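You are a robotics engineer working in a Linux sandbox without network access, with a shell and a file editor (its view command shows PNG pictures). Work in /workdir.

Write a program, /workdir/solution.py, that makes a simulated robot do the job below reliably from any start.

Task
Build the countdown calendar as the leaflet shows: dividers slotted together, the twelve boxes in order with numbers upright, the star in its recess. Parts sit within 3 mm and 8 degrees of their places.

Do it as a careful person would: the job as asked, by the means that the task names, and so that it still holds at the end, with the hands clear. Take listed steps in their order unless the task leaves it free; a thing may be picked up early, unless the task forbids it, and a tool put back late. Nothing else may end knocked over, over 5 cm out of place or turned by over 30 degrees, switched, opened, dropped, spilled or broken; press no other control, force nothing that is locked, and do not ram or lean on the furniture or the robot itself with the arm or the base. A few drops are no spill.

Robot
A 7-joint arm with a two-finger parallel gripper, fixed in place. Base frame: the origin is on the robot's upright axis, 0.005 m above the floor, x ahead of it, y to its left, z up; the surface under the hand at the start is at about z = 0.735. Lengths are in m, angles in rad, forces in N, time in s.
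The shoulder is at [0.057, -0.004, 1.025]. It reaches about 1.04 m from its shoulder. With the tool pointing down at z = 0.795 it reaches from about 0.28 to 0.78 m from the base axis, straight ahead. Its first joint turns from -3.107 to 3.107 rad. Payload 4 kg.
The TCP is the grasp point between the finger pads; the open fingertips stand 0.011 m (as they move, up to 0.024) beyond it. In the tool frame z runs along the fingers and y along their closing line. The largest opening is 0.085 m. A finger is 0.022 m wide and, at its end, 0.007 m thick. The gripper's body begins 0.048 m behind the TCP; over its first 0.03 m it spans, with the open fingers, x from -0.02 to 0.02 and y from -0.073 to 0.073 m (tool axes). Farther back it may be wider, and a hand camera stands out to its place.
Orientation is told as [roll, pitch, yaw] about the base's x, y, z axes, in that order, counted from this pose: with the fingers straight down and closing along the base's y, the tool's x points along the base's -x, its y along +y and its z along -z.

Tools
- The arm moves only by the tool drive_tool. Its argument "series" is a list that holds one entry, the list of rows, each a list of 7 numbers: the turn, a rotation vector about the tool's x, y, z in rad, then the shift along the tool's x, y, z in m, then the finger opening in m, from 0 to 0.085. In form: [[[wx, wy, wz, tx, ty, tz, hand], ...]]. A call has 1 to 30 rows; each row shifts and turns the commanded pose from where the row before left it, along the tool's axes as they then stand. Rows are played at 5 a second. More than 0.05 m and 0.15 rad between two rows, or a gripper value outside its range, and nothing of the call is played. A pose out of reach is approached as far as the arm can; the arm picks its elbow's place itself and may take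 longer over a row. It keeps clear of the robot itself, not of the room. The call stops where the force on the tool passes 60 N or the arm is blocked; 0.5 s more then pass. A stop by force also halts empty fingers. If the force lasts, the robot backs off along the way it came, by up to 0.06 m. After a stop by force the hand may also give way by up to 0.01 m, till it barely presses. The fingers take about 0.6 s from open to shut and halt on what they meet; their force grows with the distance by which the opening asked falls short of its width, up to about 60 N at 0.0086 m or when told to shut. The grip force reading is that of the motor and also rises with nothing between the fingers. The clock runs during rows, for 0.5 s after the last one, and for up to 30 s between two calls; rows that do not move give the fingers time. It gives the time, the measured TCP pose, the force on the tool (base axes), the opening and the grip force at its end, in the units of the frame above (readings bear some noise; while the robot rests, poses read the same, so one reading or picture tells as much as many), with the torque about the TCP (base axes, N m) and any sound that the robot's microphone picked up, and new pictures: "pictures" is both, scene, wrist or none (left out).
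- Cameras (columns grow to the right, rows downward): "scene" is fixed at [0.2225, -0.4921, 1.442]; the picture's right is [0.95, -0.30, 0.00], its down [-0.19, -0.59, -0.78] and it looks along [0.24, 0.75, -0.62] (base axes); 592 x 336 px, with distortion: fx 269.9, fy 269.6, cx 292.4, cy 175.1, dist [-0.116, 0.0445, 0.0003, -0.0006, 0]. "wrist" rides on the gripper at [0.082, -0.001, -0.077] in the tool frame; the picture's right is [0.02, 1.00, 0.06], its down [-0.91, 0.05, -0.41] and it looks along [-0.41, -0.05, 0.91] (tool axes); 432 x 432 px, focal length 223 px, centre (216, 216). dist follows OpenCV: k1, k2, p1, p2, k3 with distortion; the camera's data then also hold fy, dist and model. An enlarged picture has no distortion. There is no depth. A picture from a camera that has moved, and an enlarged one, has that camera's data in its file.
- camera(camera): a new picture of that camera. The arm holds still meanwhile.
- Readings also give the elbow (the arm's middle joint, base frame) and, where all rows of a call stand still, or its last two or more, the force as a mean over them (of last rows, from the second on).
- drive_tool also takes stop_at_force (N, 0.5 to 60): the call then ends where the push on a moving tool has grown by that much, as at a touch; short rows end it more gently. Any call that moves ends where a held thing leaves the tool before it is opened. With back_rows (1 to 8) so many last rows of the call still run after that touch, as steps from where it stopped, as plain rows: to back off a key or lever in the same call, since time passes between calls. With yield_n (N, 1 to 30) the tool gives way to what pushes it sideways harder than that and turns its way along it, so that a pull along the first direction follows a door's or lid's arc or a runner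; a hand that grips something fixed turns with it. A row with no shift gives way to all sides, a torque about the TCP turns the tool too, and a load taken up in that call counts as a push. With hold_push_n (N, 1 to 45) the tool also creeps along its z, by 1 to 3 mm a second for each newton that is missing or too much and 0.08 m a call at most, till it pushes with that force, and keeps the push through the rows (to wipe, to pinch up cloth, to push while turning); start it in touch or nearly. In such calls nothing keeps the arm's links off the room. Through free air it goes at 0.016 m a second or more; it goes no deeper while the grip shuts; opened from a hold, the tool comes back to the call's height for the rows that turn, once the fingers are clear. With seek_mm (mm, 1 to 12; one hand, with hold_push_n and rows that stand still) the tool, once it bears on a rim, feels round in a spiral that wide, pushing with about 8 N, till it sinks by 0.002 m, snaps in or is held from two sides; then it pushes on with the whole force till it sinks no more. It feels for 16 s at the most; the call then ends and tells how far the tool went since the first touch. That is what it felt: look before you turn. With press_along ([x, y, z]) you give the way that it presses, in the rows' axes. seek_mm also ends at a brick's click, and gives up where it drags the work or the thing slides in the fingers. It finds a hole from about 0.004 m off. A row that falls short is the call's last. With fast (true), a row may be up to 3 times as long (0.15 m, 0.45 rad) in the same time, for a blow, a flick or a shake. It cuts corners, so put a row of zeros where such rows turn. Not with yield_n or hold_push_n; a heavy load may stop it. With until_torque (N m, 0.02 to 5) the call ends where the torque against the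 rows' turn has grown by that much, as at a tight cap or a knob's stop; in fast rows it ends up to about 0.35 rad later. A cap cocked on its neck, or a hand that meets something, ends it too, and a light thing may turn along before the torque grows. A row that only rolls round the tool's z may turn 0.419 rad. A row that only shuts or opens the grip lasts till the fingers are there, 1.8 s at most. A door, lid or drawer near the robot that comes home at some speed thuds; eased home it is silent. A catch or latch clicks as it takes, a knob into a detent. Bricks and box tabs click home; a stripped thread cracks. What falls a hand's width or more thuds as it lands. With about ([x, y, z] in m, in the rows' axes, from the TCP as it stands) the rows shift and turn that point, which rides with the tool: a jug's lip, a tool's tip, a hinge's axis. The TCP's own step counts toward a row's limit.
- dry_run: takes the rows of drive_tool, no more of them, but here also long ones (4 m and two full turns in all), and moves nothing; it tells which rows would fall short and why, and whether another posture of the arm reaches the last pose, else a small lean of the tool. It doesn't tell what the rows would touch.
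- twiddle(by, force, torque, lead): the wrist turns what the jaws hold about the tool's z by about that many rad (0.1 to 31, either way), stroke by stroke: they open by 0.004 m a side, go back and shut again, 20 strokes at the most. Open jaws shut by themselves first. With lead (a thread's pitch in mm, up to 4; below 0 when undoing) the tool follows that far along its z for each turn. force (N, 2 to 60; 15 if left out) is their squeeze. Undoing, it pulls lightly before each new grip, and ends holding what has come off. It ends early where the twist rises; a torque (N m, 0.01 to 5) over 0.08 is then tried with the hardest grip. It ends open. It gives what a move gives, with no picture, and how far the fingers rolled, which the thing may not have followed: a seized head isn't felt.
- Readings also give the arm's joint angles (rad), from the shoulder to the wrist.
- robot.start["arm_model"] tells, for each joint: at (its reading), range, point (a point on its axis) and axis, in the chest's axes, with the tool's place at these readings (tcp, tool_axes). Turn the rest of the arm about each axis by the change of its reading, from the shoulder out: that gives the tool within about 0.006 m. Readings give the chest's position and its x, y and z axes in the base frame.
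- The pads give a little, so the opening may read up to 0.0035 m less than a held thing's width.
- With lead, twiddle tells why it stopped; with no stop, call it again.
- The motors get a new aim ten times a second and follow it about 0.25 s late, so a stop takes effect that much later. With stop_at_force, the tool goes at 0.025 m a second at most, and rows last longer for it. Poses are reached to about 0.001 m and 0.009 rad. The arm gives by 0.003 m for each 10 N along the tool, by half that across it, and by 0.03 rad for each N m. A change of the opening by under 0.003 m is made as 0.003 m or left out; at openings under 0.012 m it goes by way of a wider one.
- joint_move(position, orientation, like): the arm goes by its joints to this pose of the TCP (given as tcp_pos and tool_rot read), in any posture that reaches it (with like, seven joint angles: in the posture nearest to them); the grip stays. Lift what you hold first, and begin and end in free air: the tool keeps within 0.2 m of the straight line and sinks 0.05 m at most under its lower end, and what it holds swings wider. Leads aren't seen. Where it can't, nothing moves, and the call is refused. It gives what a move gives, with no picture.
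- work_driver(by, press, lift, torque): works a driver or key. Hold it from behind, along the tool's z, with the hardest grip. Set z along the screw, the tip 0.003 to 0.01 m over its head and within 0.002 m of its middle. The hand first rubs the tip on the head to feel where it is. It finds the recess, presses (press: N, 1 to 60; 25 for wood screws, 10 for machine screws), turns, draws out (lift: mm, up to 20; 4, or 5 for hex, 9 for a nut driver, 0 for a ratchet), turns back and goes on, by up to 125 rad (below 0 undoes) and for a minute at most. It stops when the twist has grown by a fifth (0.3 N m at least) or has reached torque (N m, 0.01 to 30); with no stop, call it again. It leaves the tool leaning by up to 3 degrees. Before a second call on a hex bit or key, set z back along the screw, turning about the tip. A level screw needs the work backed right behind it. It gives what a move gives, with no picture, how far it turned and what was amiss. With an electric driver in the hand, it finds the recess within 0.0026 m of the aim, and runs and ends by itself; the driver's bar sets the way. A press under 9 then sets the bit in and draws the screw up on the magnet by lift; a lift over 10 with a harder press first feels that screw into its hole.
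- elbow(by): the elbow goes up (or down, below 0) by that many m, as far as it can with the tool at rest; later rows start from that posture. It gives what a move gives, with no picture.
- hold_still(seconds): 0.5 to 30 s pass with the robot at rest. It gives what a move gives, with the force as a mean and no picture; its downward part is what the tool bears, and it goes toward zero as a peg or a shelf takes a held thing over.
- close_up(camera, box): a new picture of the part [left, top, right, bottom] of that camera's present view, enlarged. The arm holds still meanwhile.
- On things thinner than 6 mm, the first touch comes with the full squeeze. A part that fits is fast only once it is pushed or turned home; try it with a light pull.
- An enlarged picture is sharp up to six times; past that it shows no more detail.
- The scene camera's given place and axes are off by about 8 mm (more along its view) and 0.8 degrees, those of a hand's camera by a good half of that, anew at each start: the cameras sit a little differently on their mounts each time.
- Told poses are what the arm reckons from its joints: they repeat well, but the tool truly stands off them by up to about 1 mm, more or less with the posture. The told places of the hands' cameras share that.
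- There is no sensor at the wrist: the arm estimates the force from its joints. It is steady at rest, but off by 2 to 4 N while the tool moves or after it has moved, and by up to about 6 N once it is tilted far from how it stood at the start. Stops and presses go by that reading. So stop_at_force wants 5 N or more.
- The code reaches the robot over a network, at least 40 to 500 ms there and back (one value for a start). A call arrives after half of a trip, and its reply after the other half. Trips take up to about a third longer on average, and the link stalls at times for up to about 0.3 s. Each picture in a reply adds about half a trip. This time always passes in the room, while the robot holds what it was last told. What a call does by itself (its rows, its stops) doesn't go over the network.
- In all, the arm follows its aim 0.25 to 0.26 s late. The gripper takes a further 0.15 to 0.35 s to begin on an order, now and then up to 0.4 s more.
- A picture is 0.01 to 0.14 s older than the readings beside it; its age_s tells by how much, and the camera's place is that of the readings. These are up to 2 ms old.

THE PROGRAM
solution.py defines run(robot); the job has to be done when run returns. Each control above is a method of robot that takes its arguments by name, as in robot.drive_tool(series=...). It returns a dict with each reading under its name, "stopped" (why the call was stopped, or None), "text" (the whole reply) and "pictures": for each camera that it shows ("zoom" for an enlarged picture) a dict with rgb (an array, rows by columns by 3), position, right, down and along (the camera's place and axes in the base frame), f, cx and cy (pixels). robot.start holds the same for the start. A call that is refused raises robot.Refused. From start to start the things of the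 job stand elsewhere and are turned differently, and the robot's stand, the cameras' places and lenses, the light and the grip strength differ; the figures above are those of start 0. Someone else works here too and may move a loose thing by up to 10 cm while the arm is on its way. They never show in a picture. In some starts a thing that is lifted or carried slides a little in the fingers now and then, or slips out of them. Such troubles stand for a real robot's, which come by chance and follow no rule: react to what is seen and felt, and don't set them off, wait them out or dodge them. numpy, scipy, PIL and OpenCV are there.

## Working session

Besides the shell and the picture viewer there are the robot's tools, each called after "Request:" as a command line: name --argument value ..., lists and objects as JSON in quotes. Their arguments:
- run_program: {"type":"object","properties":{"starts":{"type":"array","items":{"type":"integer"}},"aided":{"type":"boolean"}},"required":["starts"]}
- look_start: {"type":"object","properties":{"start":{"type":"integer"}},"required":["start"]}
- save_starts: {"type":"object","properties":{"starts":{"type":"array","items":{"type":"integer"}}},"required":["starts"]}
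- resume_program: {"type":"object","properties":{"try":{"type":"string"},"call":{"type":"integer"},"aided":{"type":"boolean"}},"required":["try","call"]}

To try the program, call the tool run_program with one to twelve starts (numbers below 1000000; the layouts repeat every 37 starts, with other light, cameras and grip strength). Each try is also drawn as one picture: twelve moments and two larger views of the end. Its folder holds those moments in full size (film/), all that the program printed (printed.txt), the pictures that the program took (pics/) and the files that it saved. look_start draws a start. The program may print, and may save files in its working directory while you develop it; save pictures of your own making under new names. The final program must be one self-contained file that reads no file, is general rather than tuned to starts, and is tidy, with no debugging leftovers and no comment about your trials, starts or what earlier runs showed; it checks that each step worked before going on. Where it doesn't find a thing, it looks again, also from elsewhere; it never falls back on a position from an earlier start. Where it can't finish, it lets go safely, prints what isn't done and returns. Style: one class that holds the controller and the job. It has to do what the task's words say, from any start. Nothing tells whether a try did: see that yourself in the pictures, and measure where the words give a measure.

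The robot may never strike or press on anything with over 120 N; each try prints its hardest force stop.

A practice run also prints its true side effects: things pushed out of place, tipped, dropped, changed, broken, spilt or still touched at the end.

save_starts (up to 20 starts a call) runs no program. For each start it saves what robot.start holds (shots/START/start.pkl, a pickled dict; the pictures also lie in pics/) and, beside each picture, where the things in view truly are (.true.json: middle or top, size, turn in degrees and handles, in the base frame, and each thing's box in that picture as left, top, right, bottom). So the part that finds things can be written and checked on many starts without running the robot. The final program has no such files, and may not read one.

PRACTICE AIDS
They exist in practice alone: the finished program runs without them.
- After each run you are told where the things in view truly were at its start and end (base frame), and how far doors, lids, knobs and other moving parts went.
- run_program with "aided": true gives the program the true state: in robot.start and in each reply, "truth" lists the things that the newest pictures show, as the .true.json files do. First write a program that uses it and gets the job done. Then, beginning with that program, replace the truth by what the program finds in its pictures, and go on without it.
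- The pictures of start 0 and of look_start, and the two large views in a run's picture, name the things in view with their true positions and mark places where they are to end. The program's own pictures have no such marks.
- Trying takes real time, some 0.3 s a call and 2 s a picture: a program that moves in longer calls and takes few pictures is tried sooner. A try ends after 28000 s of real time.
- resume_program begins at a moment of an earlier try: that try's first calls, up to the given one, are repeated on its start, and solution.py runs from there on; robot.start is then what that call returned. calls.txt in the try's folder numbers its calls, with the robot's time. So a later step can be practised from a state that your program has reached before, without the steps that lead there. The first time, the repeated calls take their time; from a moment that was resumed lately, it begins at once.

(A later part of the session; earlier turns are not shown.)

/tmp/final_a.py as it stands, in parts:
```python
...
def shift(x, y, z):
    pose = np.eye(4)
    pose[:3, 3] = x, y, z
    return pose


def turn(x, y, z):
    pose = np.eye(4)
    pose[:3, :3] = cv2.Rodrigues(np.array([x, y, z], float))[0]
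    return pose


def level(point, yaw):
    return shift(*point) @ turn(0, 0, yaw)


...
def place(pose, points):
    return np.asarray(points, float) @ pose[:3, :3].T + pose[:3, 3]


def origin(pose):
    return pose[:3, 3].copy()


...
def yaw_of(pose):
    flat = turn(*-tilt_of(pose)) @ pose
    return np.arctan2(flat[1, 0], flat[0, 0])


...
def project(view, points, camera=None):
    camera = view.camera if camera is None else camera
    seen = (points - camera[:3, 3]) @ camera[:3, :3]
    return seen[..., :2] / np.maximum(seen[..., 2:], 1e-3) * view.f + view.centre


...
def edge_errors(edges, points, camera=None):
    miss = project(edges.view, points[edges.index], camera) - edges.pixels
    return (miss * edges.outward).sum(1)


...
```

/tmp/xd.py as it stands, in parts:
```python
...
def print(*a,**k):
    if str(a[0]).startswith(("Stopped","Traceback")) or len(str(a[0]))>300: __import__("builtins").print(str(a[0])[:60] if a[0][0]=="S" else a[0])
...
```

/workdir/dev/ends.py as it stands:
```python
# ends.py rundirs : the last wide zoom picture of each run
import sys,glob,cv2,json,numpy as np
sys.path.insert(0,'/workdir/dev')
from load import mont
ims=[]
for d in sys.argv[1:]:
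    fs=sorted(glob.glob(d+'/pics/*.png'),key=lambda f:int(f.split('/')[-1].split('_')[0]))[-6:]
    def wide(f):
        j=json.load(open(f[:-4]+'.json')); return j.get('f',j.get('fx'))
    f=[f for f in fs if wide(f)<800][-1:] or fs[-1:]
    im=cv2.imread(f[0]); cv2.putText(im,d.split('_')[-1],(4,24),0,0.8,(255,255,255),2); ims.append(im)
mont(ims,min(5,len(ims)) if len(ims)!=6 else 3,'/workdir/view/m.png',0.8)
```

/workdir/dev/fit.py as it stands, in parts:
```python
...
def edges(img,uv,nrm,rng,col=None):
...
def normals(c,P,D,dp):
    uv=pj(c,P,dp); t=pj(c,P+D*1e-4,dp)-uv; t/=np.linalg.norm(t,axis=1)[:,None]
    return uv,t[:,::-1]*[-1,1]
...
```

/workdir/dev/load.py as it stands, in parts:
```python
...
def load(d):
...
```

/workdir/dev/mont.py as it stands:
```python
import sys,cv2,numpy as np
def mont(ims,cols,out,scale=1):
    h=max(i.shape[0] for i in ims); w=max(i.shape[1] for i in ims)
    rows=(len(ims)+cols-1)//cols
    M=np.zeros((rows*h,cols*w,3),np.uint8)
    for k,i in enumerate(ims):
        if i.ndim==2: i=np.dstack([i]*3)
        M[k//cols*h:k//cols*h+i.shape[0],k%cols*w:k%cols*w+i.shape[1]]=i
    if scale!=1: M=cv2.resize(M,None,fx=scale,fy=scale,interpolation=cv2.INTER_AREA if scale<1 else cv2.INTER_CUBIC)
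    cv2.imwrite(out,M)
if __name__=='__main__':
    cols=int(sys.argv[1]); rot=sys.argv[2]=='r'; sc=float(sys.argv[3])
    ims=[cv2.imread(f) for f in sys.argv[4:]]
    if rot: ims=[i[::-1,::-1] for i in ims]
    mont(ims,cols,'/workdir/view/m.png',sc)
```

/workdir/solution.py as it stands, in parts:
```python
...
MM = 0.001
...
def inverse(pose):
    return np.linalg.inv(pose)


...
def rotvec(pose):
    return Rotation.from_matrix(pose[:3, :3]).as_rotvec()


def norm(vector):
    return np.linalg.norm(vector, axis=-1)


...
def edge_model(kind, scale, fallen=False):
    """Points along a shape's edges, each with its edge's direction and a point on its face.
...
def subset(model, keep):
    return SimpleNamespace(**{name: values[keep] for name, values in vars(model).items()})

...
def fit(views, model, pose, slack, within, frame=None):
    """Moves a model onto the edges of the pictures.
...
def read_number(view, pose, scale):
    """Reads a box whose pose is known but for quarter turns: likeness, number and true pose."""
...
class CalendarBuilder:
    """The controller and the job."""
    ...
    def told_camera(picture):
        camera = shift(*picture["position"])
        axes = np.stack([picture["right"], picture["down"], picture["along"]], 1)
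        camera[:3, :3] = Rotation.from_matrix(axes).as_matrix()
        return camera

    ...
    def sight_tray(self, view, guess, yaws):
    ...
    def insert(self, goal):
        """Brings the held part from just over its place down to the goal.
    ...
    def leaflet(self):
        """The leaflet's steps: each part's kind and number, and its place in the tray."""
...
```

View /workdir/view/m.png

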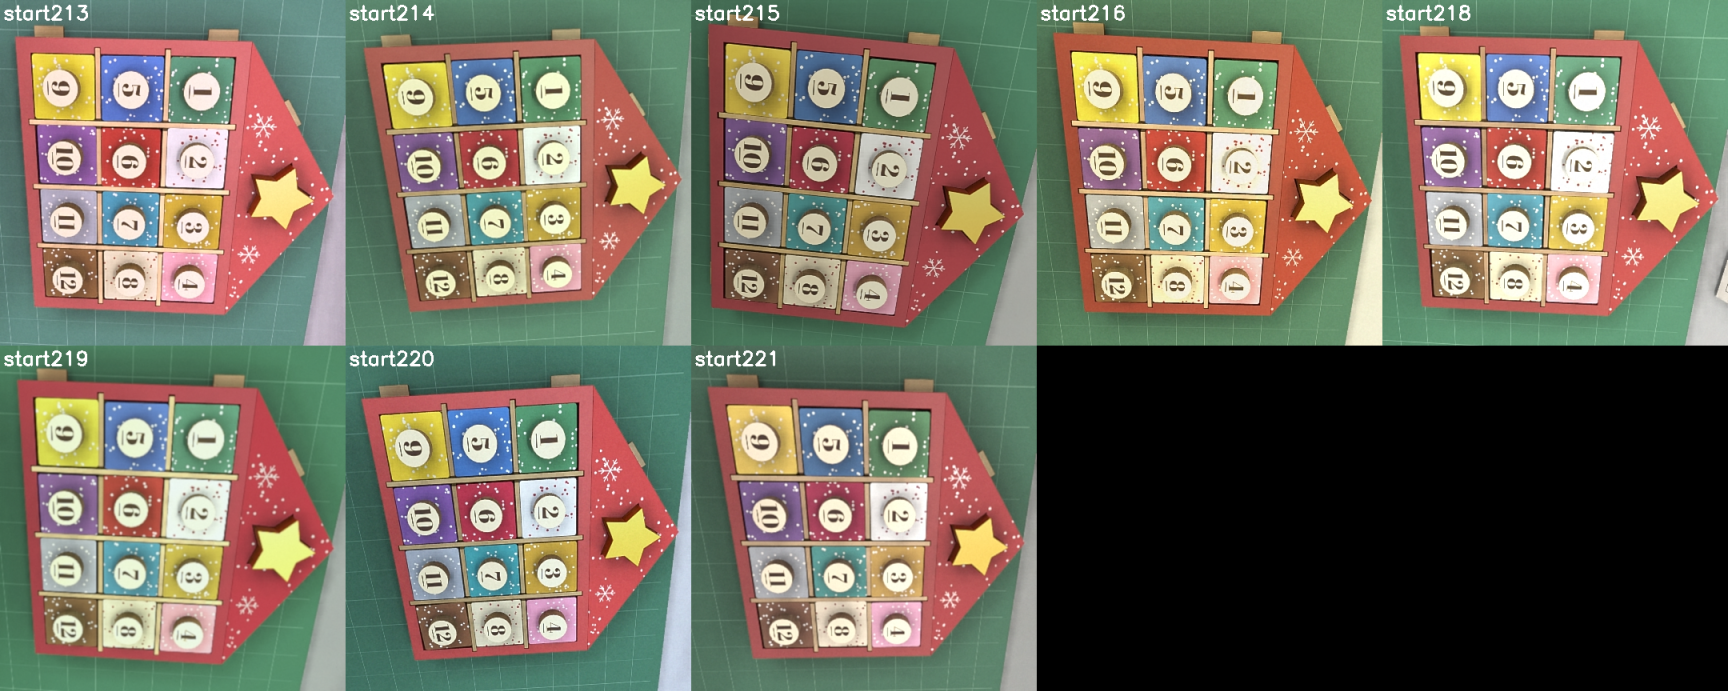

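Request:
run_program --starts '[222,223,227,228,229,230,237,243,4711,31337,90210,555557]'

```text
start 222: the program ran to its end; ended at 526 s after 369 calls; force stops 0; side effects: none; picture: runs/043_start222/film.png
truly, at the start (base frame, m): long divider middle [0.516, 0.401, 0.754], turned 96.0 degrees; long divider middle [0.603, 0.42, 0.754], turned 104.0 degrees; short divider middle [0.576, -0.028, 0.754], turned 98.0 degrees; short divider middle [0.612, -0.013, 0.754], turned 98.0 degrees; short divider middle [0.654, -0.006, 0.754], turned 94.0 degrees; green countdown box middle [0.456, 0.314, 0.76], turned -71.0 degrees; white countdown box middle [0.402, 0.18, 0.76], turned -125.0 degrees; gold countdown box middle [0.431, -0.066, 0.76], turned 112.0 degrees; pink countdown box middle [0.358, 0.377, 0.76], turned -42.0 degrees; blue countdown box middle [0.422, 0.031, 0.76], turned 29.0 degrees; red countdown box middle [0.545, -0.044, 0.76], turned -83.0 degrees; teal countdown box middle [0.313, 0.398, 0.758], turned 37.0 degrees; cream countdown box middle [0.481, -0.214, 0.754], turned -13.0 degrees; yellow countdown box middle [0.53, 0.047, 0.76], turned 33.0 degrees; purple countdown box middle [0.451, 0.501, 0.76], turned 16.0 degrees; silver countdown box middle [0.449, 0.373, 0.76], turned 138.0 degrees
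truly, at the end (base frame, m): long divider middle [0.538, 0.187, 0.758], turned 100.0 degrees; long divider middle [0.497, 0.179, 0.758], turned 100.0 degrees; short divider middle [0.51, 0.224, 0.758], turned -170.0 degrees; short divider middle [0.524, 0.142, 0.758], turned -170.0 degrees; short divider middle [0.517, 0.183, 0.758], turned -170.0 degrees; green countdown box middle [0.547, 0.251, 0.764], turned -80.0 degrees; white countdown box middle [0.554, 0.21, 0.764], turned -80.0 degrees; gold countdown box middle [0.561, 0.169, 0.764], turned -80.0 degrees; pink countdown box middle [0.569, 0.13, 0.764], turned -79.0 degrees; blue countdown box middle [0.507, 0.244, 0.764], turned -80.0 degrees; red countdown box middle [0.514, 0.203, 0.764], turned -80.0 degrees; teal countdown box middle [0.521, 0.163, 0.764], turned -80.0 degrees; cream countdown box middle [0.528, 0.123, 0.764], turned -80.0 degrees; yellow countdown box middle [0.466, 0.237, 0.764], turned -80.0 degrees; purple countdown box middle [0.472, 0.197, 0.764], turned -80.0 degrees; silver countdown box middle [0.48, 0.156, 0.764], turned -80.0 degrees

start 223: the program ran to its end; ended at 563 s after 357 calls; force stops 0; side effects: none; picture: runs/043_start223/film.png
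truly, at the start (base frame, m): long divider middle [0.265, 0.627, 0.761], turned 133.0 degrees; long divider middle [0.303, 0.638, 0.761], turned 128.0 degrees; short divider middle [0.545, 0.291, 0.761], turned 133.0 degrees; short divider middle [0.576, 0.32, 0.761], turned 133.0 degrees; short divider middle [0.602, 0.376, 0.761], turned 131.0 degrees; green countdown box middle [0.322, 0.296, 0.766], turned 96.0 degrees; white countdown box middle [0.115, 0.701, 0.764], turned -72.0 degrees; gold countdown box middle [0.641, 0.211, 0.766], turned 158.0 degrees; pink countdown box middle [0.193, 0.468, 0.766], turned 163.0 degrees; blue countdown box middle [0.251, 0.544, 0.766], turned -8.0 degrees; red countdown box middle [0.24, 0.396, 0.766], turned 145.0 degrees; teal countdown box middle [0.064, 0.651, 0.764], turned 52.0 degrees; cream countdown box middle [0.538, 0.219, 0.766], turned -176.0 degrees; yellow countdown box middle [0.184, 0.561, 0.766], turned -58.0 degrees; purple countdown box middle [0.432, 0.197, 0.766], turned 135.0 degrees; silver countdown box middle [0.439, 0.267, 0.766], turned 27.0 degrees
truly, at the end (base frame, m): long divider middle [0.391, 0.439, 0.764], turned 133.0 degrees; long divider middle [0.36, 0.411, 0.764], turned 132.0 degrees; short divider middle [0.347, 0.456, 0.764], turned -137.0 degrees; short divider middle [0.403, 0.395, 0.764], turned -137.0 degrees; short divider middle [0.375, 0.425, 0.764], turned -137.0 degrees; green countdown box middle [0.363, 0.5, 0.77], turned -47.0 degrees; white countdown box middle [0.392, 0.469, 0.77], turned -47.0 degrees; gold countdown box middle [0.42, 0.438, 0.77], turned -47.0 degrees; pink countdown box middle [0.449, 0.407, 0.77], turned -47.0 degrees; blue countdown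 box middle [0.333, 0.471, 0.77], turned -47.0 degrees; red countdown box middle [0.361, 0.44, 0.77], turned -47.0 degrees; teal countdown box middle [0.389, 0.409, 0.77], turned -48.0 degrees; cream countdown box middle [0.418, 0.379, 0.77], turned -48.0 degrees; yellow countdown box middle [0.302, 0.443, 0.77], turned -47.0 degrees; purple countdown box middle [0.331, 0.412, 0.77], turned -47.0 degrees; silver countdown box middle [0.359, 0.381, 0.77], turned -48.0 degrees

start 227: the program ran to its end; ended at 698 s after 384 calls; force stops 0; side effects: none; picture: runs/043_start227/film.png
truly, at the start (base frame, m): long divider middle [0.221, 0.568, 0.755], turned 146.0 degrees; long divider middle [0.267, 0.6, 0.755], turned 142.0 degrees; short divider middle [0.53, 0.258, 0.755], turned -43.0 degrees; short divider middle [0.57, 0.302, 0.755], turned 137.0 degrees; short divider middle [0.586, 0.321, 0.755], turned 144.0 degrees; green countdown box middle [0.056, 0.556, 0.76], turned -126.0 degrees; white countdown box middle [0.433, 0.155, 0.76], turned 93.0 degrees; gold countdown box middle [0.169, 0.413, 0.76], turned -34.0 degrees; pink countdown box middle [0.249, 0.468, 0.76], turned 152.0 degrees; blue countdown box middle [0.382, 0.203, 0.76], turned 80.0 degrees; red countdown box middle [0.485, 0.105, 0.76], turned 161.0 degrees; teal countdown box middle [0.117, 0.632, 0.76], turned 16.0 degrees; cream countdown box middle [0.214, 0.361, 0.76], turned 130.0 degrees; yellow countdown box middle [0.133, 0.477, 0.76], turned 138.0 degrees; purple countdown box middle [0.595, 0.15, 0.76], turned -73.0 degrees; silver countdown box middle [0.306, 0.289, 0.76], turned -109.0 degrees
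truly, at the end (base frame, m): long divider middle [0.376, 0.408, 0.758], turned 137.0 degrees; long divider middle [0.347, 0.378, 0.758], turned 137.0 degrees; short divider middle [0.331, 0.421, 0.758], turned 47.0 degrees; short divider middle [0.392, 0.365, 0.758], turned -133.0 degrees; short divider middle [0.361, 0.393, 0.758], turned -133.0 degrees; green countdown box middle [0.344, 0.466, 0.764], turned -43.0 degrees; white countdown box middle [0.374, 0.438, 0.764], turned -43.0 degrees; gold countdown box middle [0.406, 0.41, 0.764], turned -42.0 degrees; pink countdown box middle [0.436, 0.381, 0.764], turned -43.0 degrees; blue countdown box middle [0.316, 0.435, 0.764], turned -43.0 degrees; red countdown box middle [0.346, 0.407, 0.764], turned -43.0 degrees; teal countdown box middle [0.376, 0.379, 0.764], turned -43.0 degrees; cream countdown box middle [0.407, 0.35, 0.764], turned -42.0 degrees; yellow countdown box middle [0.287, 0.405, 0.764], turned -43.0 degrees; purple countdown box middle [0.318, 0.377, 0.764], turned -43.0 degrees; silver countdown box middle [0.349, 0.349, 0.764], turned -43.0 degrees
box 5: it slipped out of the fingers

start 228: the program ran to its end; ended at 553 s after 373 calls; force stops 0; side effects: none; picture: runs/043_start228/film.png
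truly, at the start (base frame, m): long divider middle [0.342, 0.626, 0.758], turned 125.0 degrees; long divider middle [0.36, 0.669, 0.758], turned 122.0 degrees; short divider middle [0.582, 0.238, 0.758], turned 125.0 degrees; short divider middle [0.613, 0.245, 0.758], turned 127.0 degrees; short divider middle [0.655, 0.289, 0.758], turned 125.0 degrees; green countdown box middle [0.24, 0.666, 0.764], turned -1.0 degrees; white countdown box middle [0.562, 0.168, 0.764], turned 166.0 degrees; gold countdown box middle [0.428, 0.216, 0.764], turned 147.0 degrees; pink countdown box middle [0.488, 0.28, 0.764], turned 14.0 degrees; blue countdown box middle [0.204, 0.495, 0.764], turned -148.0 degrees; red countdown box middle [0.372, 0.251, 0.764], turned -76.0 degrees; teal countdown box middle [0.482, 0.142, 0.764], turned -53.0 degrees; cream countdown box middle [0.563, 0.025, 0.762], turned -53.0 degrees; yellow countdown box middle [0.282, 0.398, 0.764], turned 28.0 degrees; purple countdown box middle [0.178, 0.634, 0.764], turned 157.0 degrees; silver countdown box middle [0.298, 0.502, 0.764], turned -113.0 degrees
truly, at the end (base frame, m): long divider middle [0.444, 0.415, 0.762], turned 125.0 degrees; long divider middle [0.409, 0.39, 0.762], turned 125.0 degrees; short divider middle [0.401, 0.438, 0.762], turned -145.0 degrees; short divider middle [0.451, 0.366, 0.762], turned -145.0 degrees; short divider middle [0.426, 0.402, 0.762], turned -145.0 degrees; green countdown box middle [0.424, 0.481, 0.768], turned -55.0 degrees; white countdown box middle [0.45, 0.445, 0.768], turned -55.0 degrees; gold countdown box middle [0.474, 0.41, 0.768], turned -55.0 degrees; pink countdown box middle [0.499, 0.374, 0.768], turned -56.0 degrees; blue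 countdown box middle [0.389, 0.456, 0.768], turned -55.0 degrees; red countdown box middle [0.415, 0.42, 0.768], turned -55.0 degrees; teal countdown box middle [0.439, 0.385, 0.768], turned -55.0 degrees; cream countdown box middle [0.463, 0.349, 0.768], turned -55.0 degrees; yellow countdown box middle [0.354, 0.431, 0.768], turned -56.0 degrees; purple countdown box middle [0.379, 0.395, 0.768], turned -55.0 degrees; silver countdown box middle [0.403, 0.36, 0.768], turned -55.0 degrees

start 229: the program ran to its end; ended at 731 s after 395 calls; force stops 0; side effects: none; picture: runs/043_start229/film.png
truly, at the start (base frame, m): long divider middle [0.463, 0.489, 0.758], turned 120.0 degrees; long divider middle [0.493, 0.505, 0.758], turned 125.0 degrees; short divider middle [0.672, 0.082, 0.758], turned 120.0 degrees; short divider middle [0.711, 0.104, 0.758], turned 120.0 degrees; short divider middle [0.749, 0.127, 0.758], turned 121.0 degrees; green countdown box middle [0.543, -0.009, 0.764], turned -28.0 degrees; white countdown box middle [0.525, 0.101, 0.764], turned -92.0 degrees; gold countdown box middle [0.416, 0.434, 0.764], turned 65.0 degrees; pink countdown box middle [0.374, 0.271, 0.764], turned 127.0 degrees; blue countdown box middle [0.302, 0.501, 0.764], turned -146.0 degrees; red countdown box middle [0.567, -0.082, 0.764], turned 119.0 degrees; teal countdown box middle [0.264, 0.415, 0.764], turned 150.0 degrees; cream countdown box middle [0.689, -0.054, 0.764], turned -136.0 degrees; yellow countdown box middle [0.54, 0.53, 0.764], turned -60.0 degrees; purple countdown box middle [0.465, 0.097, 0.764], turned 30.0 degrees; silver countdown box middle [0.607, 0.042, 0.764], turned 15.0 degrees
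truly, at the end (base frame, m): long divider middle [0.549, 0.269, 0.762], turned 120.0 degrees; long divider middle [0.511, 0.247, 0.762], turned 120.0 degrees; short divider middle [0.508, 0.296, 0.762], turned -150.0 degrees; short divider middle [0.552, 0.22, 0.762], turned -150.0 degrees; short divider middle [0.53, 0.258, 0.762], turned -150.0 degrees; green countdown box middle [0.535, 0.336, 0.768], turned -60.0 degrees; white countdown box middle [0.557, 0.3, 0.768], turned -60.0 degrees; gold countdown box middle [0.579, 0.261, 0.768], turned -60.0 degrees; pink countdown box middle [0.601, 0.223, 0.768], turned -60.0 degrees; blue countdown box middle [0.498, 0.314, 0.768], turned -60.0 degrees; red countdown box middle [0.519, 0.276, 0.768], turned -60.0 degrees; teal countdown box middle [0.542, 0.239, 0.768], turned -60.0 degrees; cream countdown box middle [0.564, 0.201, 0.768], turned -59.0 degrees; yellow countdown box middle [0.46, 0.293, 0.768], turned -60.0 degrees; purple countdown box middle [0.482, 0.254, 0.768], turned -59.0 degrees; silver countdown box middle [0.504, 0.217, 0.768], turned -59.0 degrees
box 2: the fingers missed it

start 230: the program ran to its end; ended at 654 s after 417 calls; force stops 0; side effects: none; picture: runs/043_start230/film.png
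truly, at the start (base frame, m): long divider middle [0.362, 0.521, 0.753], turned 117.0 degrees; long divider middle [0.397, 0.559, 0.753], turned 135.0 degrees; short divider middle [0.582, 0.172, 0.753], turned 128.0 degrees; short divider middle [0.619, 0.173, 0.753], turned 126.0 degrees; short divider middle [0.635, 0.208, 0.753], turned 120.0 degrees; green countdown box middle [0.244, 0.353, 0.758], turned 36.0 degrees; white countdown box middle [0.201, 0.444, 0.758], turned 50.0 degrees; gold countdown box middle [0.295, 0.459, 0.758], turned -179.0 degrees; pink countdown box middle [0.478, 0.103, 0.758], turned -98.0 degrees; blue countdown box middle [0.544, 0.111, 0.758], turned -137.0 degrees; red countdown box middle [0.14, 0.493, 0.758], turned -71.0 degrees; teal countdown box middle [0.356, 0.654, 0.756], turned 28.0 degrees; cream countdown box middle [0.669, 0.007, 0.753], turned 50.0 degrees; yellow countdown box middle [0.267, 0.289, 0.758], turned 140.0 degrees; purple countdown box middle [0.513, 0.195, 0.758], turned 147.0 degrees; silver countdown box middle [0.4, 0.142, 0.758], turned -81.0 degrees
truly, at the end (base frame, m): long divider middle [0.445, 0.331, 0.756], turned 128.0 degrees; long divider middle [0.413, 0.305, 0.756], turned 128.0 degrees; short divider middle [0.404, 0.35, 0.756], turned -142.0 degrees; short divider middle [0.454, 0.285, 0.756], turned -142.0 degrees; short divider middle [0.429, 0.318, 0.756], turned -142.0 degrees; green countdown box middle [0.425, 0.391, 0.762], turned -52.0 degrees; white countdown box middle [0.449, 0.358, 0.762], turned -52.0 degrees; gold countdown box middle [0.473, 0.327, 0.762], turned -52.0 degrees; pink countdown box middle [0.499, 0.295, 0.762], turned -52.0 degrees; blue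 countdown box middle [0.391, 0.366, 0.762], turned -52.0 degrees; red countdown box middle [0.417, 0.334, 0.762], turned -52.0 degrees; teal countdown box middle [0.443, 0.302, 0.762], turned -52.0 degrees; cream countdown box middle [0.467, 0.269, 0.762], turned -52.0 degrees; yellow countdown box middle [0.36, 0.341, 0.762], turned -52.0 degrees; purple countdown box middle [0.385, 0.309, 0.762], turned -52.0 degrees; silver countdown box middle [0.409, 0.277, 0.762], turned -52.0 degrees

start 237: the program ran to its end; ended at 556 s after 378 calls; force stops 0; side effects: none; picture: runs/043_start237/film.png
truly, at the start (base frame, m): long divider middle [0.139, 0.594, 0.758], turned 144.0 degrees; long divider middle [0.152, 0.627, 0.758], turned 134.0 degrees; short divider middle [0.493, 0.304, 0.758], turned 144.0 degrees; short divider middle [0.52, 0.34, 0.758], turned 144.0 degrees; short divider middle [0.546, 0.376, 0.758], turned 144.0 degrees; green countdown box middle [0.481, 0.147, 0.764], turned -93.0 degrees; white countdown box middle [0.034, 0.431, 0.764], turned 83.0 degrees; gold countdown box middle [0.459, 0.277, 0.764], turned -151.0 degrees; pink countdown box middle [0.008, 0.606, 0.764], turned 2.0 degrees; blue countdown box middle [0.151, 0.523, 0.764], turned -152.0 degrees; red countdown box middle [0.244, 0.287, 0.764], turned 144.0 degrees; teal countdown box middle [0.203, 0.33, 0.764], turned -22.0 degrees; cream countdown box middle [0.153, 0.462, 0.764], turned 125.0 degrees; yellow countdown box middle [0.401, 0.25, 0.764], turned -118.0 degrees; purple countdown box middle [0.096, 0.572, 0.764], turned -37.0 degrees; silver countdown box middle [0.582, 0.181, 0.764], turned 36.0 degrees
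truly, at the end (base frame, m): long divider middle [0.306, 0.426, 0.762], turned 144.0 degrees; long divider middle [0.28, 0.39, 0.762], turned 144.0 degrees; short divider middle [0.257, 0.434, 0.762], turned -126.0 degrees; short divider middle [0.328, 0.383, 0.762], turned -126.0 degrees; short divider middle [0.293, 0.408, 0.762], turned -126.0 degrees; green countdown box middle [0.266, 0.482, 0.768], turned -36.0 degrees; white countdown box middle [0.301, 0.456, 0.768], turned -37.0 degrees; gold countdown box middle [0.336, 0.43, 0.768], turned -36.0 degrees; pink countdown box middle [0.371, 0.405, 0.768], turned -36.0 degrees; blue countdown box middle [0.24, 0.446, 0.768], turned -36.0 degrees; red countdown box middle [0.275, 0.421, 0.768], turned -36.0 degrees; teal countdown box middle [0.31, 0.395, 0.768], turned -36.0 degrees; cream countdown box middle [0.345, 0.369, 0.768], turned -36.0 degrees; yellow countdown box middle [0.214, 0.411, 0.768], turned -36.0 degrees; purple countdown box middle [0.249, 0.385, 0.768], turned -36.0 degrees; silver countdown box middle [0.284, 0.359, 0.768], turned -36.0 degrees
box 4: the fingers missed it

start 243: the program ran to its end; ended at 621 s after 403 calls; force stops 0; side effects: none; picture: runs/043_start243/film.png
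truly, at the start (base frame, m): long divider middle [0.271, 0.703, 0.764], turned 145.0 degrees; long divider middle [0.302, 0.748, 0.764], turned 145.0 degrees; short divider middle [0.634, 0.423, 0.764], turned 145.0 degrees; short divider middle [0.673, 0.466, 0.764], turned 147.0 degrees; short divider middle [0.679, 0.486, 0.764], turned 145.0 degrees; green countdown box middle [0.474, 0.356, 0.77], turned 175.0 degrees; white countdown box middle [0.225, 0.612, 0.77], turned 88.0 degrees; gold countdown box middle [0.652, 0.331, 0.77], turned -117.0 degrees; pink countdown box middle [0.29, 0.561, 0.77], turned 144.0 degrees; blue countdown box middle [0.651, 0.209, 0.77], turned -6.0 degrees; red countdown box middle [0.405, 0.395, 0.77], turned 177.0 degrees; teal countdown box middle [0.087, 0.683, 0.77], turned -134.0 degrees; cream countdown box middle [0.27, 0.501, 0.77], turned 176.0 degrees; yellow countdown box middle [0.182, 0.557, 0.77], turned 121.0 degrees; purple countdown box middle [0.057, 0.592, 0.77], turned 123.0 degrees; silver countdown box middle [0.546, 0.305, 0.77], turned -94.0 degrees
truly, at the end (base frame, m): long divider middle [0.443, 0.541, 0.768], turned 145.0 degrees; long divider middle [0.418, 0.504, 0.768], turned -35.0 degrees; short divider middle [0.394, 0.547, 0.768], turned -125.0 degrees; short divider middle [0.467, 0.497, 0.768], turned -125.0 degrees; short divider middle [0.43, 0.522, 0.768], turned -125.0 degrees; green countdown box middle [0.401, 0.596, 0.774], turned -35.0 degrees; white countdown box middle [0.438, 0.571, 0.774], turned -35.0 degrees; gold countdown box middle [0.473, 0.546, 0.774], turned -34.0 degrees; pink countdown box middle [0.509, 0.521, 0.774], turned -35.0 degrees; blue countdown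 box middle [0.377, 0.56, 0.774], turned -35.0 degrees; red countdown box middle [0.412, 0.535, 0.774], turned -35.0 degrees; teal countdown box middle [0.448, 0.51, 0.774], turned -35.0 degrees; cream countdown box middle [0.484, 0.485, 0.774], turned -35.0 degrees; yellow countdown box middle [0.352, 0.524, 0.774], turned -35.0 degrees; purple countdown box middle [0.388, 0.499, 0.774], turned -35.0 degrees; silver countdown box middle [0.424, 0.474, 0.774], turned -35.0 degrees

start 4711: the program ran to its end; ended at 616 s after 373 calls; force stops 0; side effects: none; picture: runs/043_start4711/film.png
truly, at the start (base frame, m): long divider middle [0.426, 0.616, 0.767], turned 132.0 degrees; long divider middle [0.446, 0.633, 0.767], turned 128.0 degrees; short divider middle [0.667, 0.255, 0.767], turned 129.0 degrees; short divider middle [0.7, 0.281, 0.767], turned 129.0 degrees; short divider middle [0.715, 0.309, 0.767], turned 133.0 degrees; green countdown box middle [0.632, 0.139, 0.773], turned 107.0 degrees; white countdown box middle [0.329, 0.608, 0.773], turned 71.0 degrees; gold countdown box middle [0.824, 0.196, 0.773], turned -92.0 degrees; pink countdown box middle [0.574, 0.171, 0.773], turned 132.0 degrees; blue countdown box middle [0.382, 0.352, 0.773], turned -154.0 degrees; red countdown box middle [0.598, 0.277, 0.773], turned -67.0 degrees; teal countdown box middle [0.24, 0.69, 0.767], turned 64.0 degrees; cream countdown box middle [0.272, 0.458, 0.773], turned -3.0 degrees; yellow countdown box middle [0.473, 0.257, 0.773], turned 78.0 degrees; purple countdown box middle [0.411, 0.523, 0.773], turned -89.0 degrees; silver countdown box middle [0.618, 0.212, 0.773], turned 107.0 degrees
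truly, at the end (base frame, m): long divider middle [0.524, 0.413, 0.771], turned 129.0 degrees; long divider middle [0.491, 0.387, 0.771], turned 129.0 degrees; short divider middle [0.481, 0.433, 0.771], turned -141.0 degrees; short divider middle [0.533, 0.368, 0.771], turned -141.0 degrees; short divider middle [0.507, 0.4, 0.771], turned -141.0 degrees; green countdown box middle [0.501, 0.475, 0.776], turned -51.0 degrees; white countdown box middle [0.527, 0.443, 0.776], turned -51.0 degrees; gold countdown box middle [0.553, 0.41, 0.776], turned -51.0 degrees; pink countdown box middle [0.579, 0.377, 0.776], turned -51.0 degrees; blue countdown box middle [0.468, 0.449, 0.776], turned -51.0 degrees; red countdown box middle [0.495, 0.416, 0.776], turned -51.0 degrees; teal countdown box middle [0.52, 0.384, 0.776], turned -51.0 degrees; cream countdown box middle [0.547, 0.352, 0.776], turned -52.0 degrees; yellow countdown box middle [0.435, 0.422, 0.776], turned -51.0 degrees; purple countdown box middle [0.461, 0.391, 0.776], turned -51.0 degrees; silver countdown box middle [0.488, 0.358, 0.776], turned -51.0 degrees

start 31337: the program ran to its end; ended at 662 s after 444 calls; force stops 0; side effects: none; picture: runs/043_start31337/film.png
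truly, at the start (base frame, m): long divider middle [0.34, 0.578, 0.75], turned 133.0 degrees; long divider middle [0.379, 0.613, 0.75], turned 133.0 degrees; short divider middle [0.596, 0.24, 0.75], turned 134.0 degrees; short divider middle [0.651, 0.272, 0.75], turned 133.0 degrees; short divider middle [0.682, 0.3, 0.75], turned 133.0 degrees; green countdown box middle [0.567, 0.034, 0.756], turned 84.0 degrees; white countdown box middle [0.169, 0.588, 0.756], turned -61.0 degrees; gold countdown box middle [0.229, 0.418, 0.756], turned 114.0 degrees; pink countdown box middle [0.549, 0.225, 0.756], turned -176.0 degrees; blue countdown box middle [0.438, 0.616, 0.753], turned -141.0 degrees; red countdown box middle [0.528, 0.169, 0.756], turned -120.0 degrees; teal countdown box middle [0.147, 0.444, 0.753], turned -92.0 degrees; cream countdown box middle [0.37, 0.264, 0.756], turned -63.0 degrees; yellow countdown box middle [0.691, 0.179, 0.756], turned -123.0 degrees; purple countdown box middle [0.674, 0.367, 0.753], turned 136.0 degrees; silver countdown box middle [0.288, 0.44, 0.756], turned -172.0 degrees
truly, at the end (base frame, m): long divider middle [0.466, 0.391, 0.754], turned 133.0 degrees; long divider middle [0.436, 0.362, 0.754], turned 133.0 degrees; short divider middle [0.422, 0.407, 0.754], turned -137.0 degrees; short divider middle [0.479, 0.346, 0.754], turned -137.0 degrees; short divider middle [0.451, 0.376, 0.754], turned -137.0 degrees; green countdown box middle [0.439, 0.451, 0.759], turned -47.0 degrees; white countdown box middle [0.467, 0.42, 0.759], turned -47.0 degrees; gold countdown box middle [0.495, 0.389, 0.759], turned -47.0 degrees; pink countdown box middle [0.523, 0.359, 0.759], turned -47.0 degrees; blue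 countdown box middle [0.408, 0.422, 0.759], turned -47.0 degrees; red countdown box middle [0.437, 0.391, 0.759], turned -47.0 degrees; teal countdown box middle [0.465, 0.361, 0.759], turned -47.0 degrees; cream countdown box middle [0.493, 0.331, 0.759], turned -46.0 degrees; yellow countdown box middle [0.378, 0.394, 0.759], turned -49.0 degrees; purple countdown box middle [0.406, 0.362, 0.759], turned -47.0 degrees; silver countdown box middle [0.434, 0.333, 0.759], turned -46.0 degrees
long divider: it slipped out of the fingers

start 90210: the program ran to its end; ended at 597 s after 389 calls; force stops 0; side effects: none; picture: runs/043_start90210/film.png
truly, at the start (base frame, m): long divider middle [0.288, 0.662, 0.754], turned 144.0 degrees; long divider middle [0.307, 0.709, 0.754], turned 141.0 degrees; short divider middle [0.614, 0.366, 0.754], turned -41.0 degrees; short divider middle [0.642, 0.399, 0.754], turned 139.0 degrees; short divider middle [0.671, 0.431, 0.754], turned 139.0 degrees; green countdown box middle [0.388, 0.35, 0.76], turned -94.0 degrees; white countdown box middle [0.16, 0.747, 0.759], turned 126.0 degrees; gold countdown box middle [0.177, 0.548, 0.76], turned -55.0 degrees; pink countdown box middle [0.532, 0.238, 0.76], turned 38.0 degrees; blue countdown box middle [0.484, 0.287, 0.76], turned -131.0 degrees; red countdown box middle [0.286, 0.593, 0.76], turned 142.0 degrees; teal countdown box middle [0.326, 0.399, 0.76], turned 118.0 degrees; cream countdown box middle [0.621, 0.154, 0.76], turned -28.0 degrees; yellow countdown box middle [0.145, 0.671, 0.76], turned 107.0 degrees; purple countdown box middle [0.219, 0.479, 0.76], turned -137.0 degrees; silver countdown box middle [0.526, 0.362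, 0.76], turned 113.0 degrees
truly, at the end (base frame, m): long divider middle [0.441, 0.5, 0.758], turned 139.0 degrees; long divider middle [0.413, 0.468, 0.758], turned 139.0 degrees; short divider middle [0.394, 0.512, 0.758], turned 49.0 degrees; short divider middle [0.459, 0.456, 0.758], turned -131.0 degrees; short divider middle [0.426, 0.484, 0.758], turned -131.0 degrees; green countdown box middle [0.407, 0.558, 0.763], turned -41.0 degrees; white countdown box middle [0.439, 0.53, 0.763], turned -41.0 degrees; gold countdown box middle [0.47, 0.503, 0.763], turned -41.0 degrees; pink countdown box middle [0.502, 0.475, 0.763], turned -41.0 degrees; blue countdown box middle [0.378, 0.526, 0.763], turned -41.0 degrees; red countdown box middle [0.41, 0.499, 0.763], turned -41.0 degrees; teal countdown box middle [0.442, 0.47, 0.763], turned -41.0 degrees; cream countdown box middle [0.475, 0.443, 0.763], turned -42.0 degrees; yellow countdown box middle [0.35, 0.494, 0.763], turned -41.0 degrees; purple countdown box middle [0.382, 0.466, 0.763], turned -42.0 degrees; silver countdown box middle [0.415, 0.438, 0.763], turned -41.0 degrees

start 555557: the program ran to its end; ended at 616 s after 406 calls; force stops 0; side effects: none; picture: runs/043_start555557/film.png
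truly, at the start (base frame, m): long divider middle [0.287, 0.594, 0.766], turned 128.0 degrees; long divider middle [0.347, 0.662, 0.766], turned 137.0 degrees; short divider middle [0.61, 0.286, 0.766], turned 136.0 degrees; short divider middle [0.625, 0.317, 0.766], turned 135.0 degrees; short divider middle [0.653, 0.337, 0.766], turned 135.0 degrees; green countdown box middle [0.327, 0.343, 0.772], turned 84.0 degrees; white countdown box middle [0.115, 0.616, 0.772], turned -159.0 degrees; gold countdown box middle [0.436, 0.236, 0.772], turned -162.0 degrees; pink countdown box middle [0.18, 0.493, 0.772], turned -70.0 degrees; blue countdown box middle [0.564, 0.14, 0.772], turned -117.0 degrees; red countdown box middle [0.289, 0.395, 0.772], turned 57.0 degrees; teal countdown box middle [0.086, 0.534, 0.772], turned -148.0 degrees; cream countdown box middle [0.232, 0.438, 0.772], turned 127.0 degrees; yellow countdown box middle [0.387, 0.279, 0.772], turned -52.0 degrees; purple countdown box middle [0.29, 0.48, 0.772], turned 138.0 degrees; silver countdown box middle [0.55, 0.233, 0.772], turned -48.0 degrees
truly, at the end (base frame, m): long divider middle [0.443, 0.429, 0.77], turned 136.0 degrees; long divider middle [0.414, 0.398, 0.77], turned 136.0 degrees; short divider middle [0.397, 0.443, 0.77], turned -134.0 degrees; short divider middle [0.459, 0.384, 0.77], turned -134.0 degrees; short divider middle [0.428, 0.413, 0.77], turned -134.0 degrees; green countdown box middle [0.411, 0.489, 0.776], turned -44.0 degrees; white countdown box middle [0.442, 0.459, 0.776], turned -44.0 degrees; gold countdown box middle [0.473, 0.429, 0.776], turned -44.0 degrees; pink countdown box middle [0.504, 0.4, 0.776], turned -44.0 degrees; blue countdown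 box middle [0.382, 0.458, 0.776], turned -43.0 degrees; red countdown box middle [0.413, 0.428, 0.776], turned -44.0 degrees; teal countdown box middle [0.443, 0.398, 0.776], turned -44.0 degrees; cream countdown box middle [0.474, 0.37, 0.776], turned -44.0 degrees; yellow countdown box middle [0.353, 0.427, 0.776], turned -43.0 degrees; purple countdown box middle [0.382, 0.398, 0.776], turned -44.0 degrees; silver countdown box middle [0.413, 0.368, 0.776], turned -44.0 degrees
long divider: it slipped out of the fingers
```

```bash
cd /workdir && python3 dev/ends.py runs/043_* && cat > dev/t_end.py <<'E'
import sys,glob,json,cv2,numpy as np
sys.path.insert(0,'/workdir')
from solution import *
for d in sys.argv[1:]:
    fs=sorted(glob.glob(d+'/pics/*.png'),key=lambda f:int(f.split('/')[-1].split('_')[0]))[-6:]
    J=lambda f:json.load(open(f[:-4]+'.json'))
    F=lambda j:j.get('f',j.get('fx'))
    f=[f for f in fs if F(J(f))<800][-1]; j=J(f); rgb=np.float32(cv2.imread(f)[...,::-1])
    v=SimpleNamespace(rgb=rgb,f=F(j),camera=CalendarBuilder.told_camera(j),centre=np.array([j['cx'],j['cy']]),fingers=np.zeros(rgb.shape[:2],np.uint8))
    b=CalendarBuilder.__new__(CalendarBuilder); b.scale=sc=0.96
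    T=b.sight_tray(v,v.camera,np.radians(np.arange(0,360,6))).pose
    T=fit([v],edge_model('tray',sc),T,[.01,.01,.02,.03,.03,.1],2*MM).pose
    out=[]
    for s in b.leaflet()[5:]:
        m=edge_model(s.kind,sc); m=subset(m,m.normals[:,2]>.9)
        r=fit([v],m,T@s.spot,[.003,.003,.002,.03,.03,.15],4*MM); off=inverse(T@s.spot)@r.pose; n=0
        if s.kind=='box': _,n,p=read_number(v,r.pose,sc); off=inverse(T@s.spot)@p
        out.append((n==s.number,norm(off[:2,3])*1e3,off[2,3]*1e3,np.degrees(norm(rotvec(off))),r.score))
    o=np.array(out)
    print(d.split('start')[1].rjust(6),'numbers right',int(o[:12,0].sum()),'| box 12: %.1f mm across, %+.1f up, %.1f deg (fit %.2f)'%tuple(o[11,1:]),'| star: %.1f mm across, %+.1f up, %.1f deg (fit %.2f)'%tuple(o[12,1:]))
E
python3 dev/t_end.py runs/043_*; cmp solution.py runs/043_start222/solution.py && echo same file; grep -nE "open\(|pickle|truth|DEV|import os" solution.py; awk 'length>100' solution.py | wc -l; grep -c "^class " solution.py; for d in runs/043_*; do sed "s|^|${d#runs/}: |" $d/printed.txt; done
```

```text
   222 numbers right 12 | box 12: 1.6 mm across, +2.2 up, 1.3 deg (fit 0.83) | star: 0.6 mm across, +1.4 up, 1.1 deg (fit 1.00)
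   223 numbers right 12 | box 12: 0.4 mm across, +1.2 up, 1.6 deg (fit 0.94) | star: 0.1 mm across, +0.6 up, 0.4 deg (fit 1.00)
   227 numbers right 12 | box 12: 0.4 mm across, +0.9 up, 1.9 deg (fit 0.82) | star: 0.4 mm across, +0.2 up, 0.3 deg (fit 0.98)
   228 numbers right 12 | box 12: 1.6 mm across, +2.2 up, 1.8 deg (fit 0.95) | star: 0.8 mm across, -1.0 up, 0.1 deg (fit 1.00)
   229 numbers right 12 | box 12: 1.9 mm across, +2.7 up, 0.6 deg (fit 0.94) | star: 0.4 mm across, +0.4 up, 0.5 deg (fit 0.98)
   230 numbers right 12 | box 12: 1.0 mm across, +1.4 up, 0.7 deg (fit 0.80) | star: 0.8 mm across, -0.4 up, 0.4 deg (fit 0.98)
   237 numbers right 12 | box 12: 1.7 mm across, +2.0 up, 1.0 deg (fit 0.93) | star: 0.8 mm across, -1.0 up, 0.1 deg (fit 1.00)
   243 numbers right 12 | box 12: 1.4 mm across, +1.8 up, 0.7 deg (fit 0.86) | star: 0.4 mm across, -0.7 up, 1.4 deg (fit 1.00)
 31337 numbers right 12 | box 12: 0.6 mm across, +1.3 up, 1.9 deg (fit 0.80) | star: 0.7 mm across, +0.3 up, 0.3 deg (fit 1.00)
  4711 numbers right 12 | box 12: 1.9 mm across, +2.0 up, 0.8 deg (fit 0.94) | star: 0.4 mm across, +1.5 up, 1.1 deg (fit 1.00)
same file
0
1
043_start227: box 5: it slipped out of the fingers
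043_start229: box 2: the fingers missed it
043_start237: box 4: the fingers missed it
043_start31337: long divider: it slipped out of the fingers
043_start555557: long divider: it slipped out of the fingersTraceback (most recent call last):
  File "/workdir/dev/t_end.py", line 8, in <module>
    f=[f for f in fs if F(J(f))<800][-1]; j=J(f); rgb=np.float32(cv2.imread(f)[...,::-1])
      ~~~~~~~~~~~~~~~~~~~~~~~~~~~~~~^^^^
IndexError: list index out of range
```

View /workdir/view/m.png

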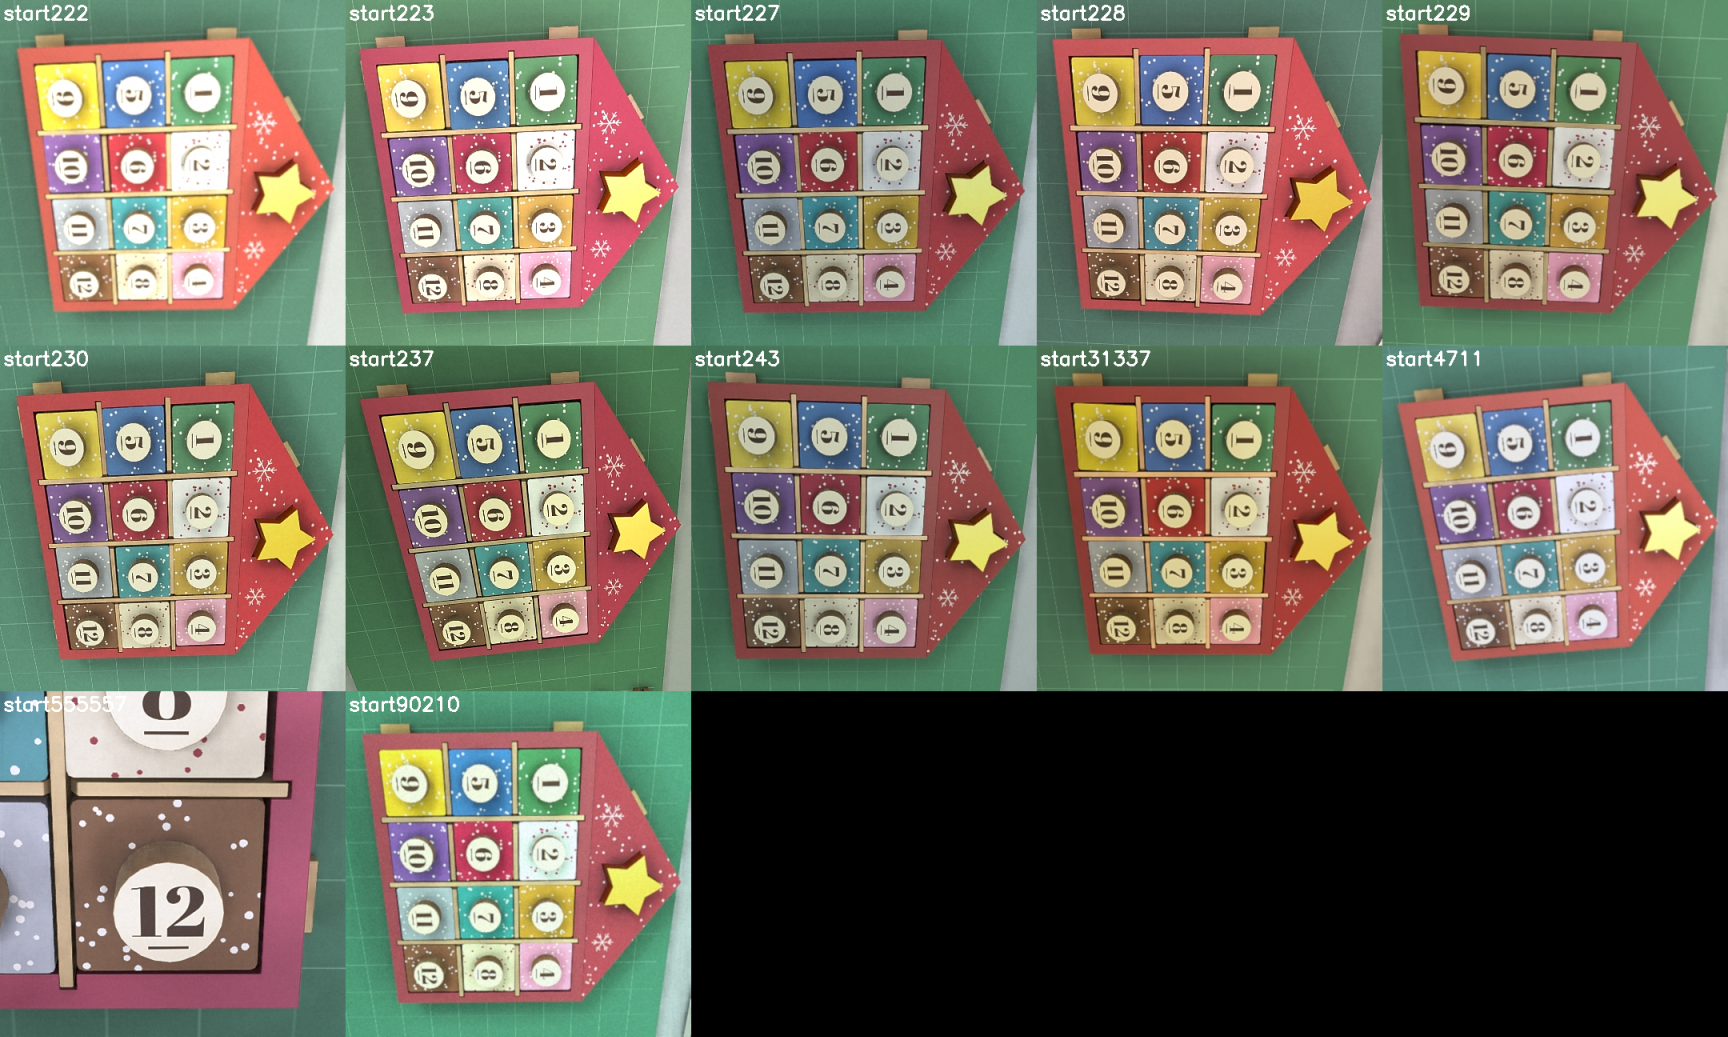

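```bash
cd /workdir && sed -i 's/\[-6:\]/[-16:]/' dev/t_end.py dev/ends.py && python3 dev/t_end.py runs/043_start555557 runs/043_start90210 && cat > dev/t_12.py <<'E'
import sys,glob,json,cv2,numpy as np
sys.path.insert(0,'/workdir'); sys.path.insert(0,'/workdir/dev')
from load import mont
from solution import *
J=lambda f:json.load(open(f[:-4]+'.json')); F=lambda j:j.get('f',j.get('fx'))
def V(f):
    j=J(f); rgb=np.float32(cv2.imread(f)[...,::-1]); c=CalendarBuilder.told_camera(j)
    return SimpleNamespace(rgb=rgb,f=F(j),told=c,camera=c,centre=np.array([j['cx'],j['cy']]),fingers=np.zeros(rgb.shape[:2],np.uint8),name=f)
ims=[]
for d in sys.argv[1:]:
    fs=sorted(glob.glob(d+'/pics/*.png'),key=lambda f:int(f.split('/')[-1].split('_')[0]))
    b=CalendarBuilder.__new__(CalendarBuilder); b.scale=0.96; S=[]
    for f in [f for f in fs[:12] if 'scene' not in f and '/000' not in f][:8]:
        v=V(f)
        if v.camera[2,3]>1.3: continue
        s=b.sight_tray(v,S[0].pose if S else v.camera,[yaw_of(S[0].pose)] if S else np.radians(np.arange(0,360,6)))
        if s and len(S)<7: S.append(s)
    m=edge_model('tray',1.0); E=[s.edges[0] for s in S]
    def er(x):
        p=place(level(x[:3],x[3]),m.points*x[4]); e=shift(*x[5:8])@turn(*x[8:])
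        return np.concatenate([*(edge_errors(k,p,k.view.told@e) for k in E),x[5:]*100])
    x=least_squares(er,[*origin(S[0].pose),yaw_of(S[0].pose),.96,0,0,0,0,0,0],x_scale=MM).x
    x=least_squares(er,x,loss='soft_l1',f_scale=.7,x_scale=MM).x
    b.scale=sc=x[4]; err=shift(*x[5:8])@turn(*x[8:]); T=level(x[:3],x[3])
    w=V([f for f in fs[-16:] if F(J(f))<800][-1]); w.camera=w.told@err
    T=fit([w],edge_model('tray',sc),T,[2*MM,2*MM,.1*MM,1e-4,1e-4,.01],5*MM).pose
    spot=T@b.leaflet()[16].spot; m=edge_model('box',sc); m=subset(m,m.normals[:,2]>.9)
    for f in fs[::-1][:30]:
        v=V(f); v.camera=v.told@err
        if v.f>800 and norm(project(v,origin(spot))-216)<110 and norm(origin(v.camera)-origin(spot))<.2:
            r=fit([v],m,spot,[.003,.003,.004,.1,.1,.1],4*MM); _,n,p=read_number(v,r.pose,sc); off=inverse(spot)@p
            print(d.split('start')[1].rjust(6),'number',n,'off',(origin(off)*1e3).round(1),'mm %.1f deg fit %.2f'%(np.degrees(norm(rotvec(off))),r.score)); break
    if '555557' in d: ims.append(cv2.imread(w.name))
    if '229' in d: ims.append(cv2.imread(f))
mont(ims,2,'/workdir/view/m.png',0.9)
E
python3 dev/t_12.py runs/043_*; cmp solution.py /tmp/final_a.py && echo unchanged
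```

```text
555557 numbers right 12 | box 12: 1.2 mm across, +1.9 up, 1.1 deg (fit 0.73) | star: 0.7 mm across, -0.2 up, 0.4 deg (fit 0.98)
 90210 numbers right 12 | box 12: 2.0 mm across, +2.9 up, 1.4 deg (fit 0.94) | star: 0.3 mm across, +0.2 up, 0.5 deg (fit 1.00)
   222 number 12 off [0.1 0.3 0.2] mm 0.7 deg fit 0.98
   223 number 12 off [0.4 0.2 0.1] mm 0.0 deg fit 0.98
   227 number 12 off [ 0.4  0.1 -0. ] mm 0.1 deg fit 0.98
   228 number 12 off [-1.5 -0.9  0.5] mm 0.3 deg fit 0.96
   229 number 12 off [-0.8  0.   0.7] mm 0.5 deg fit 0.96
   230 number 12 off [0.5 0.7 0.6] mm 0.5 deg fit 0.96
   237 number 12 off [-0.1  0.1 -0.1] mm 0.1 deg fit 0.96
   243 number 12 off [-0.6 -0.   0.4] mm 0.3 deg fit 0.98
 31337 number 12 off [0.2 0.  0.3] mm 0.1 deg fit 0.98
  4711 number 12 off [-1.   0.7  0.5] mm 0.3 deg fit 0.98
555557 number 12 off [-0.3 -0.8  0.3] mm 0.4 deg fit 0.98
 90210 number 12 off [-0.2  0.5  0.9] mm 0.3 deg fit 0.98
unchanged
```

View /workdir/view/m.png

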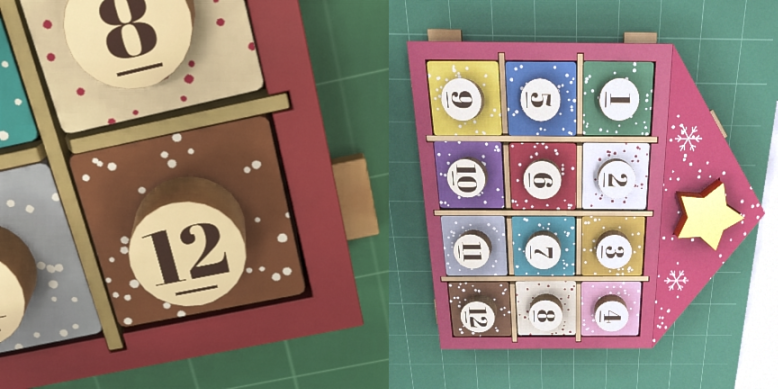

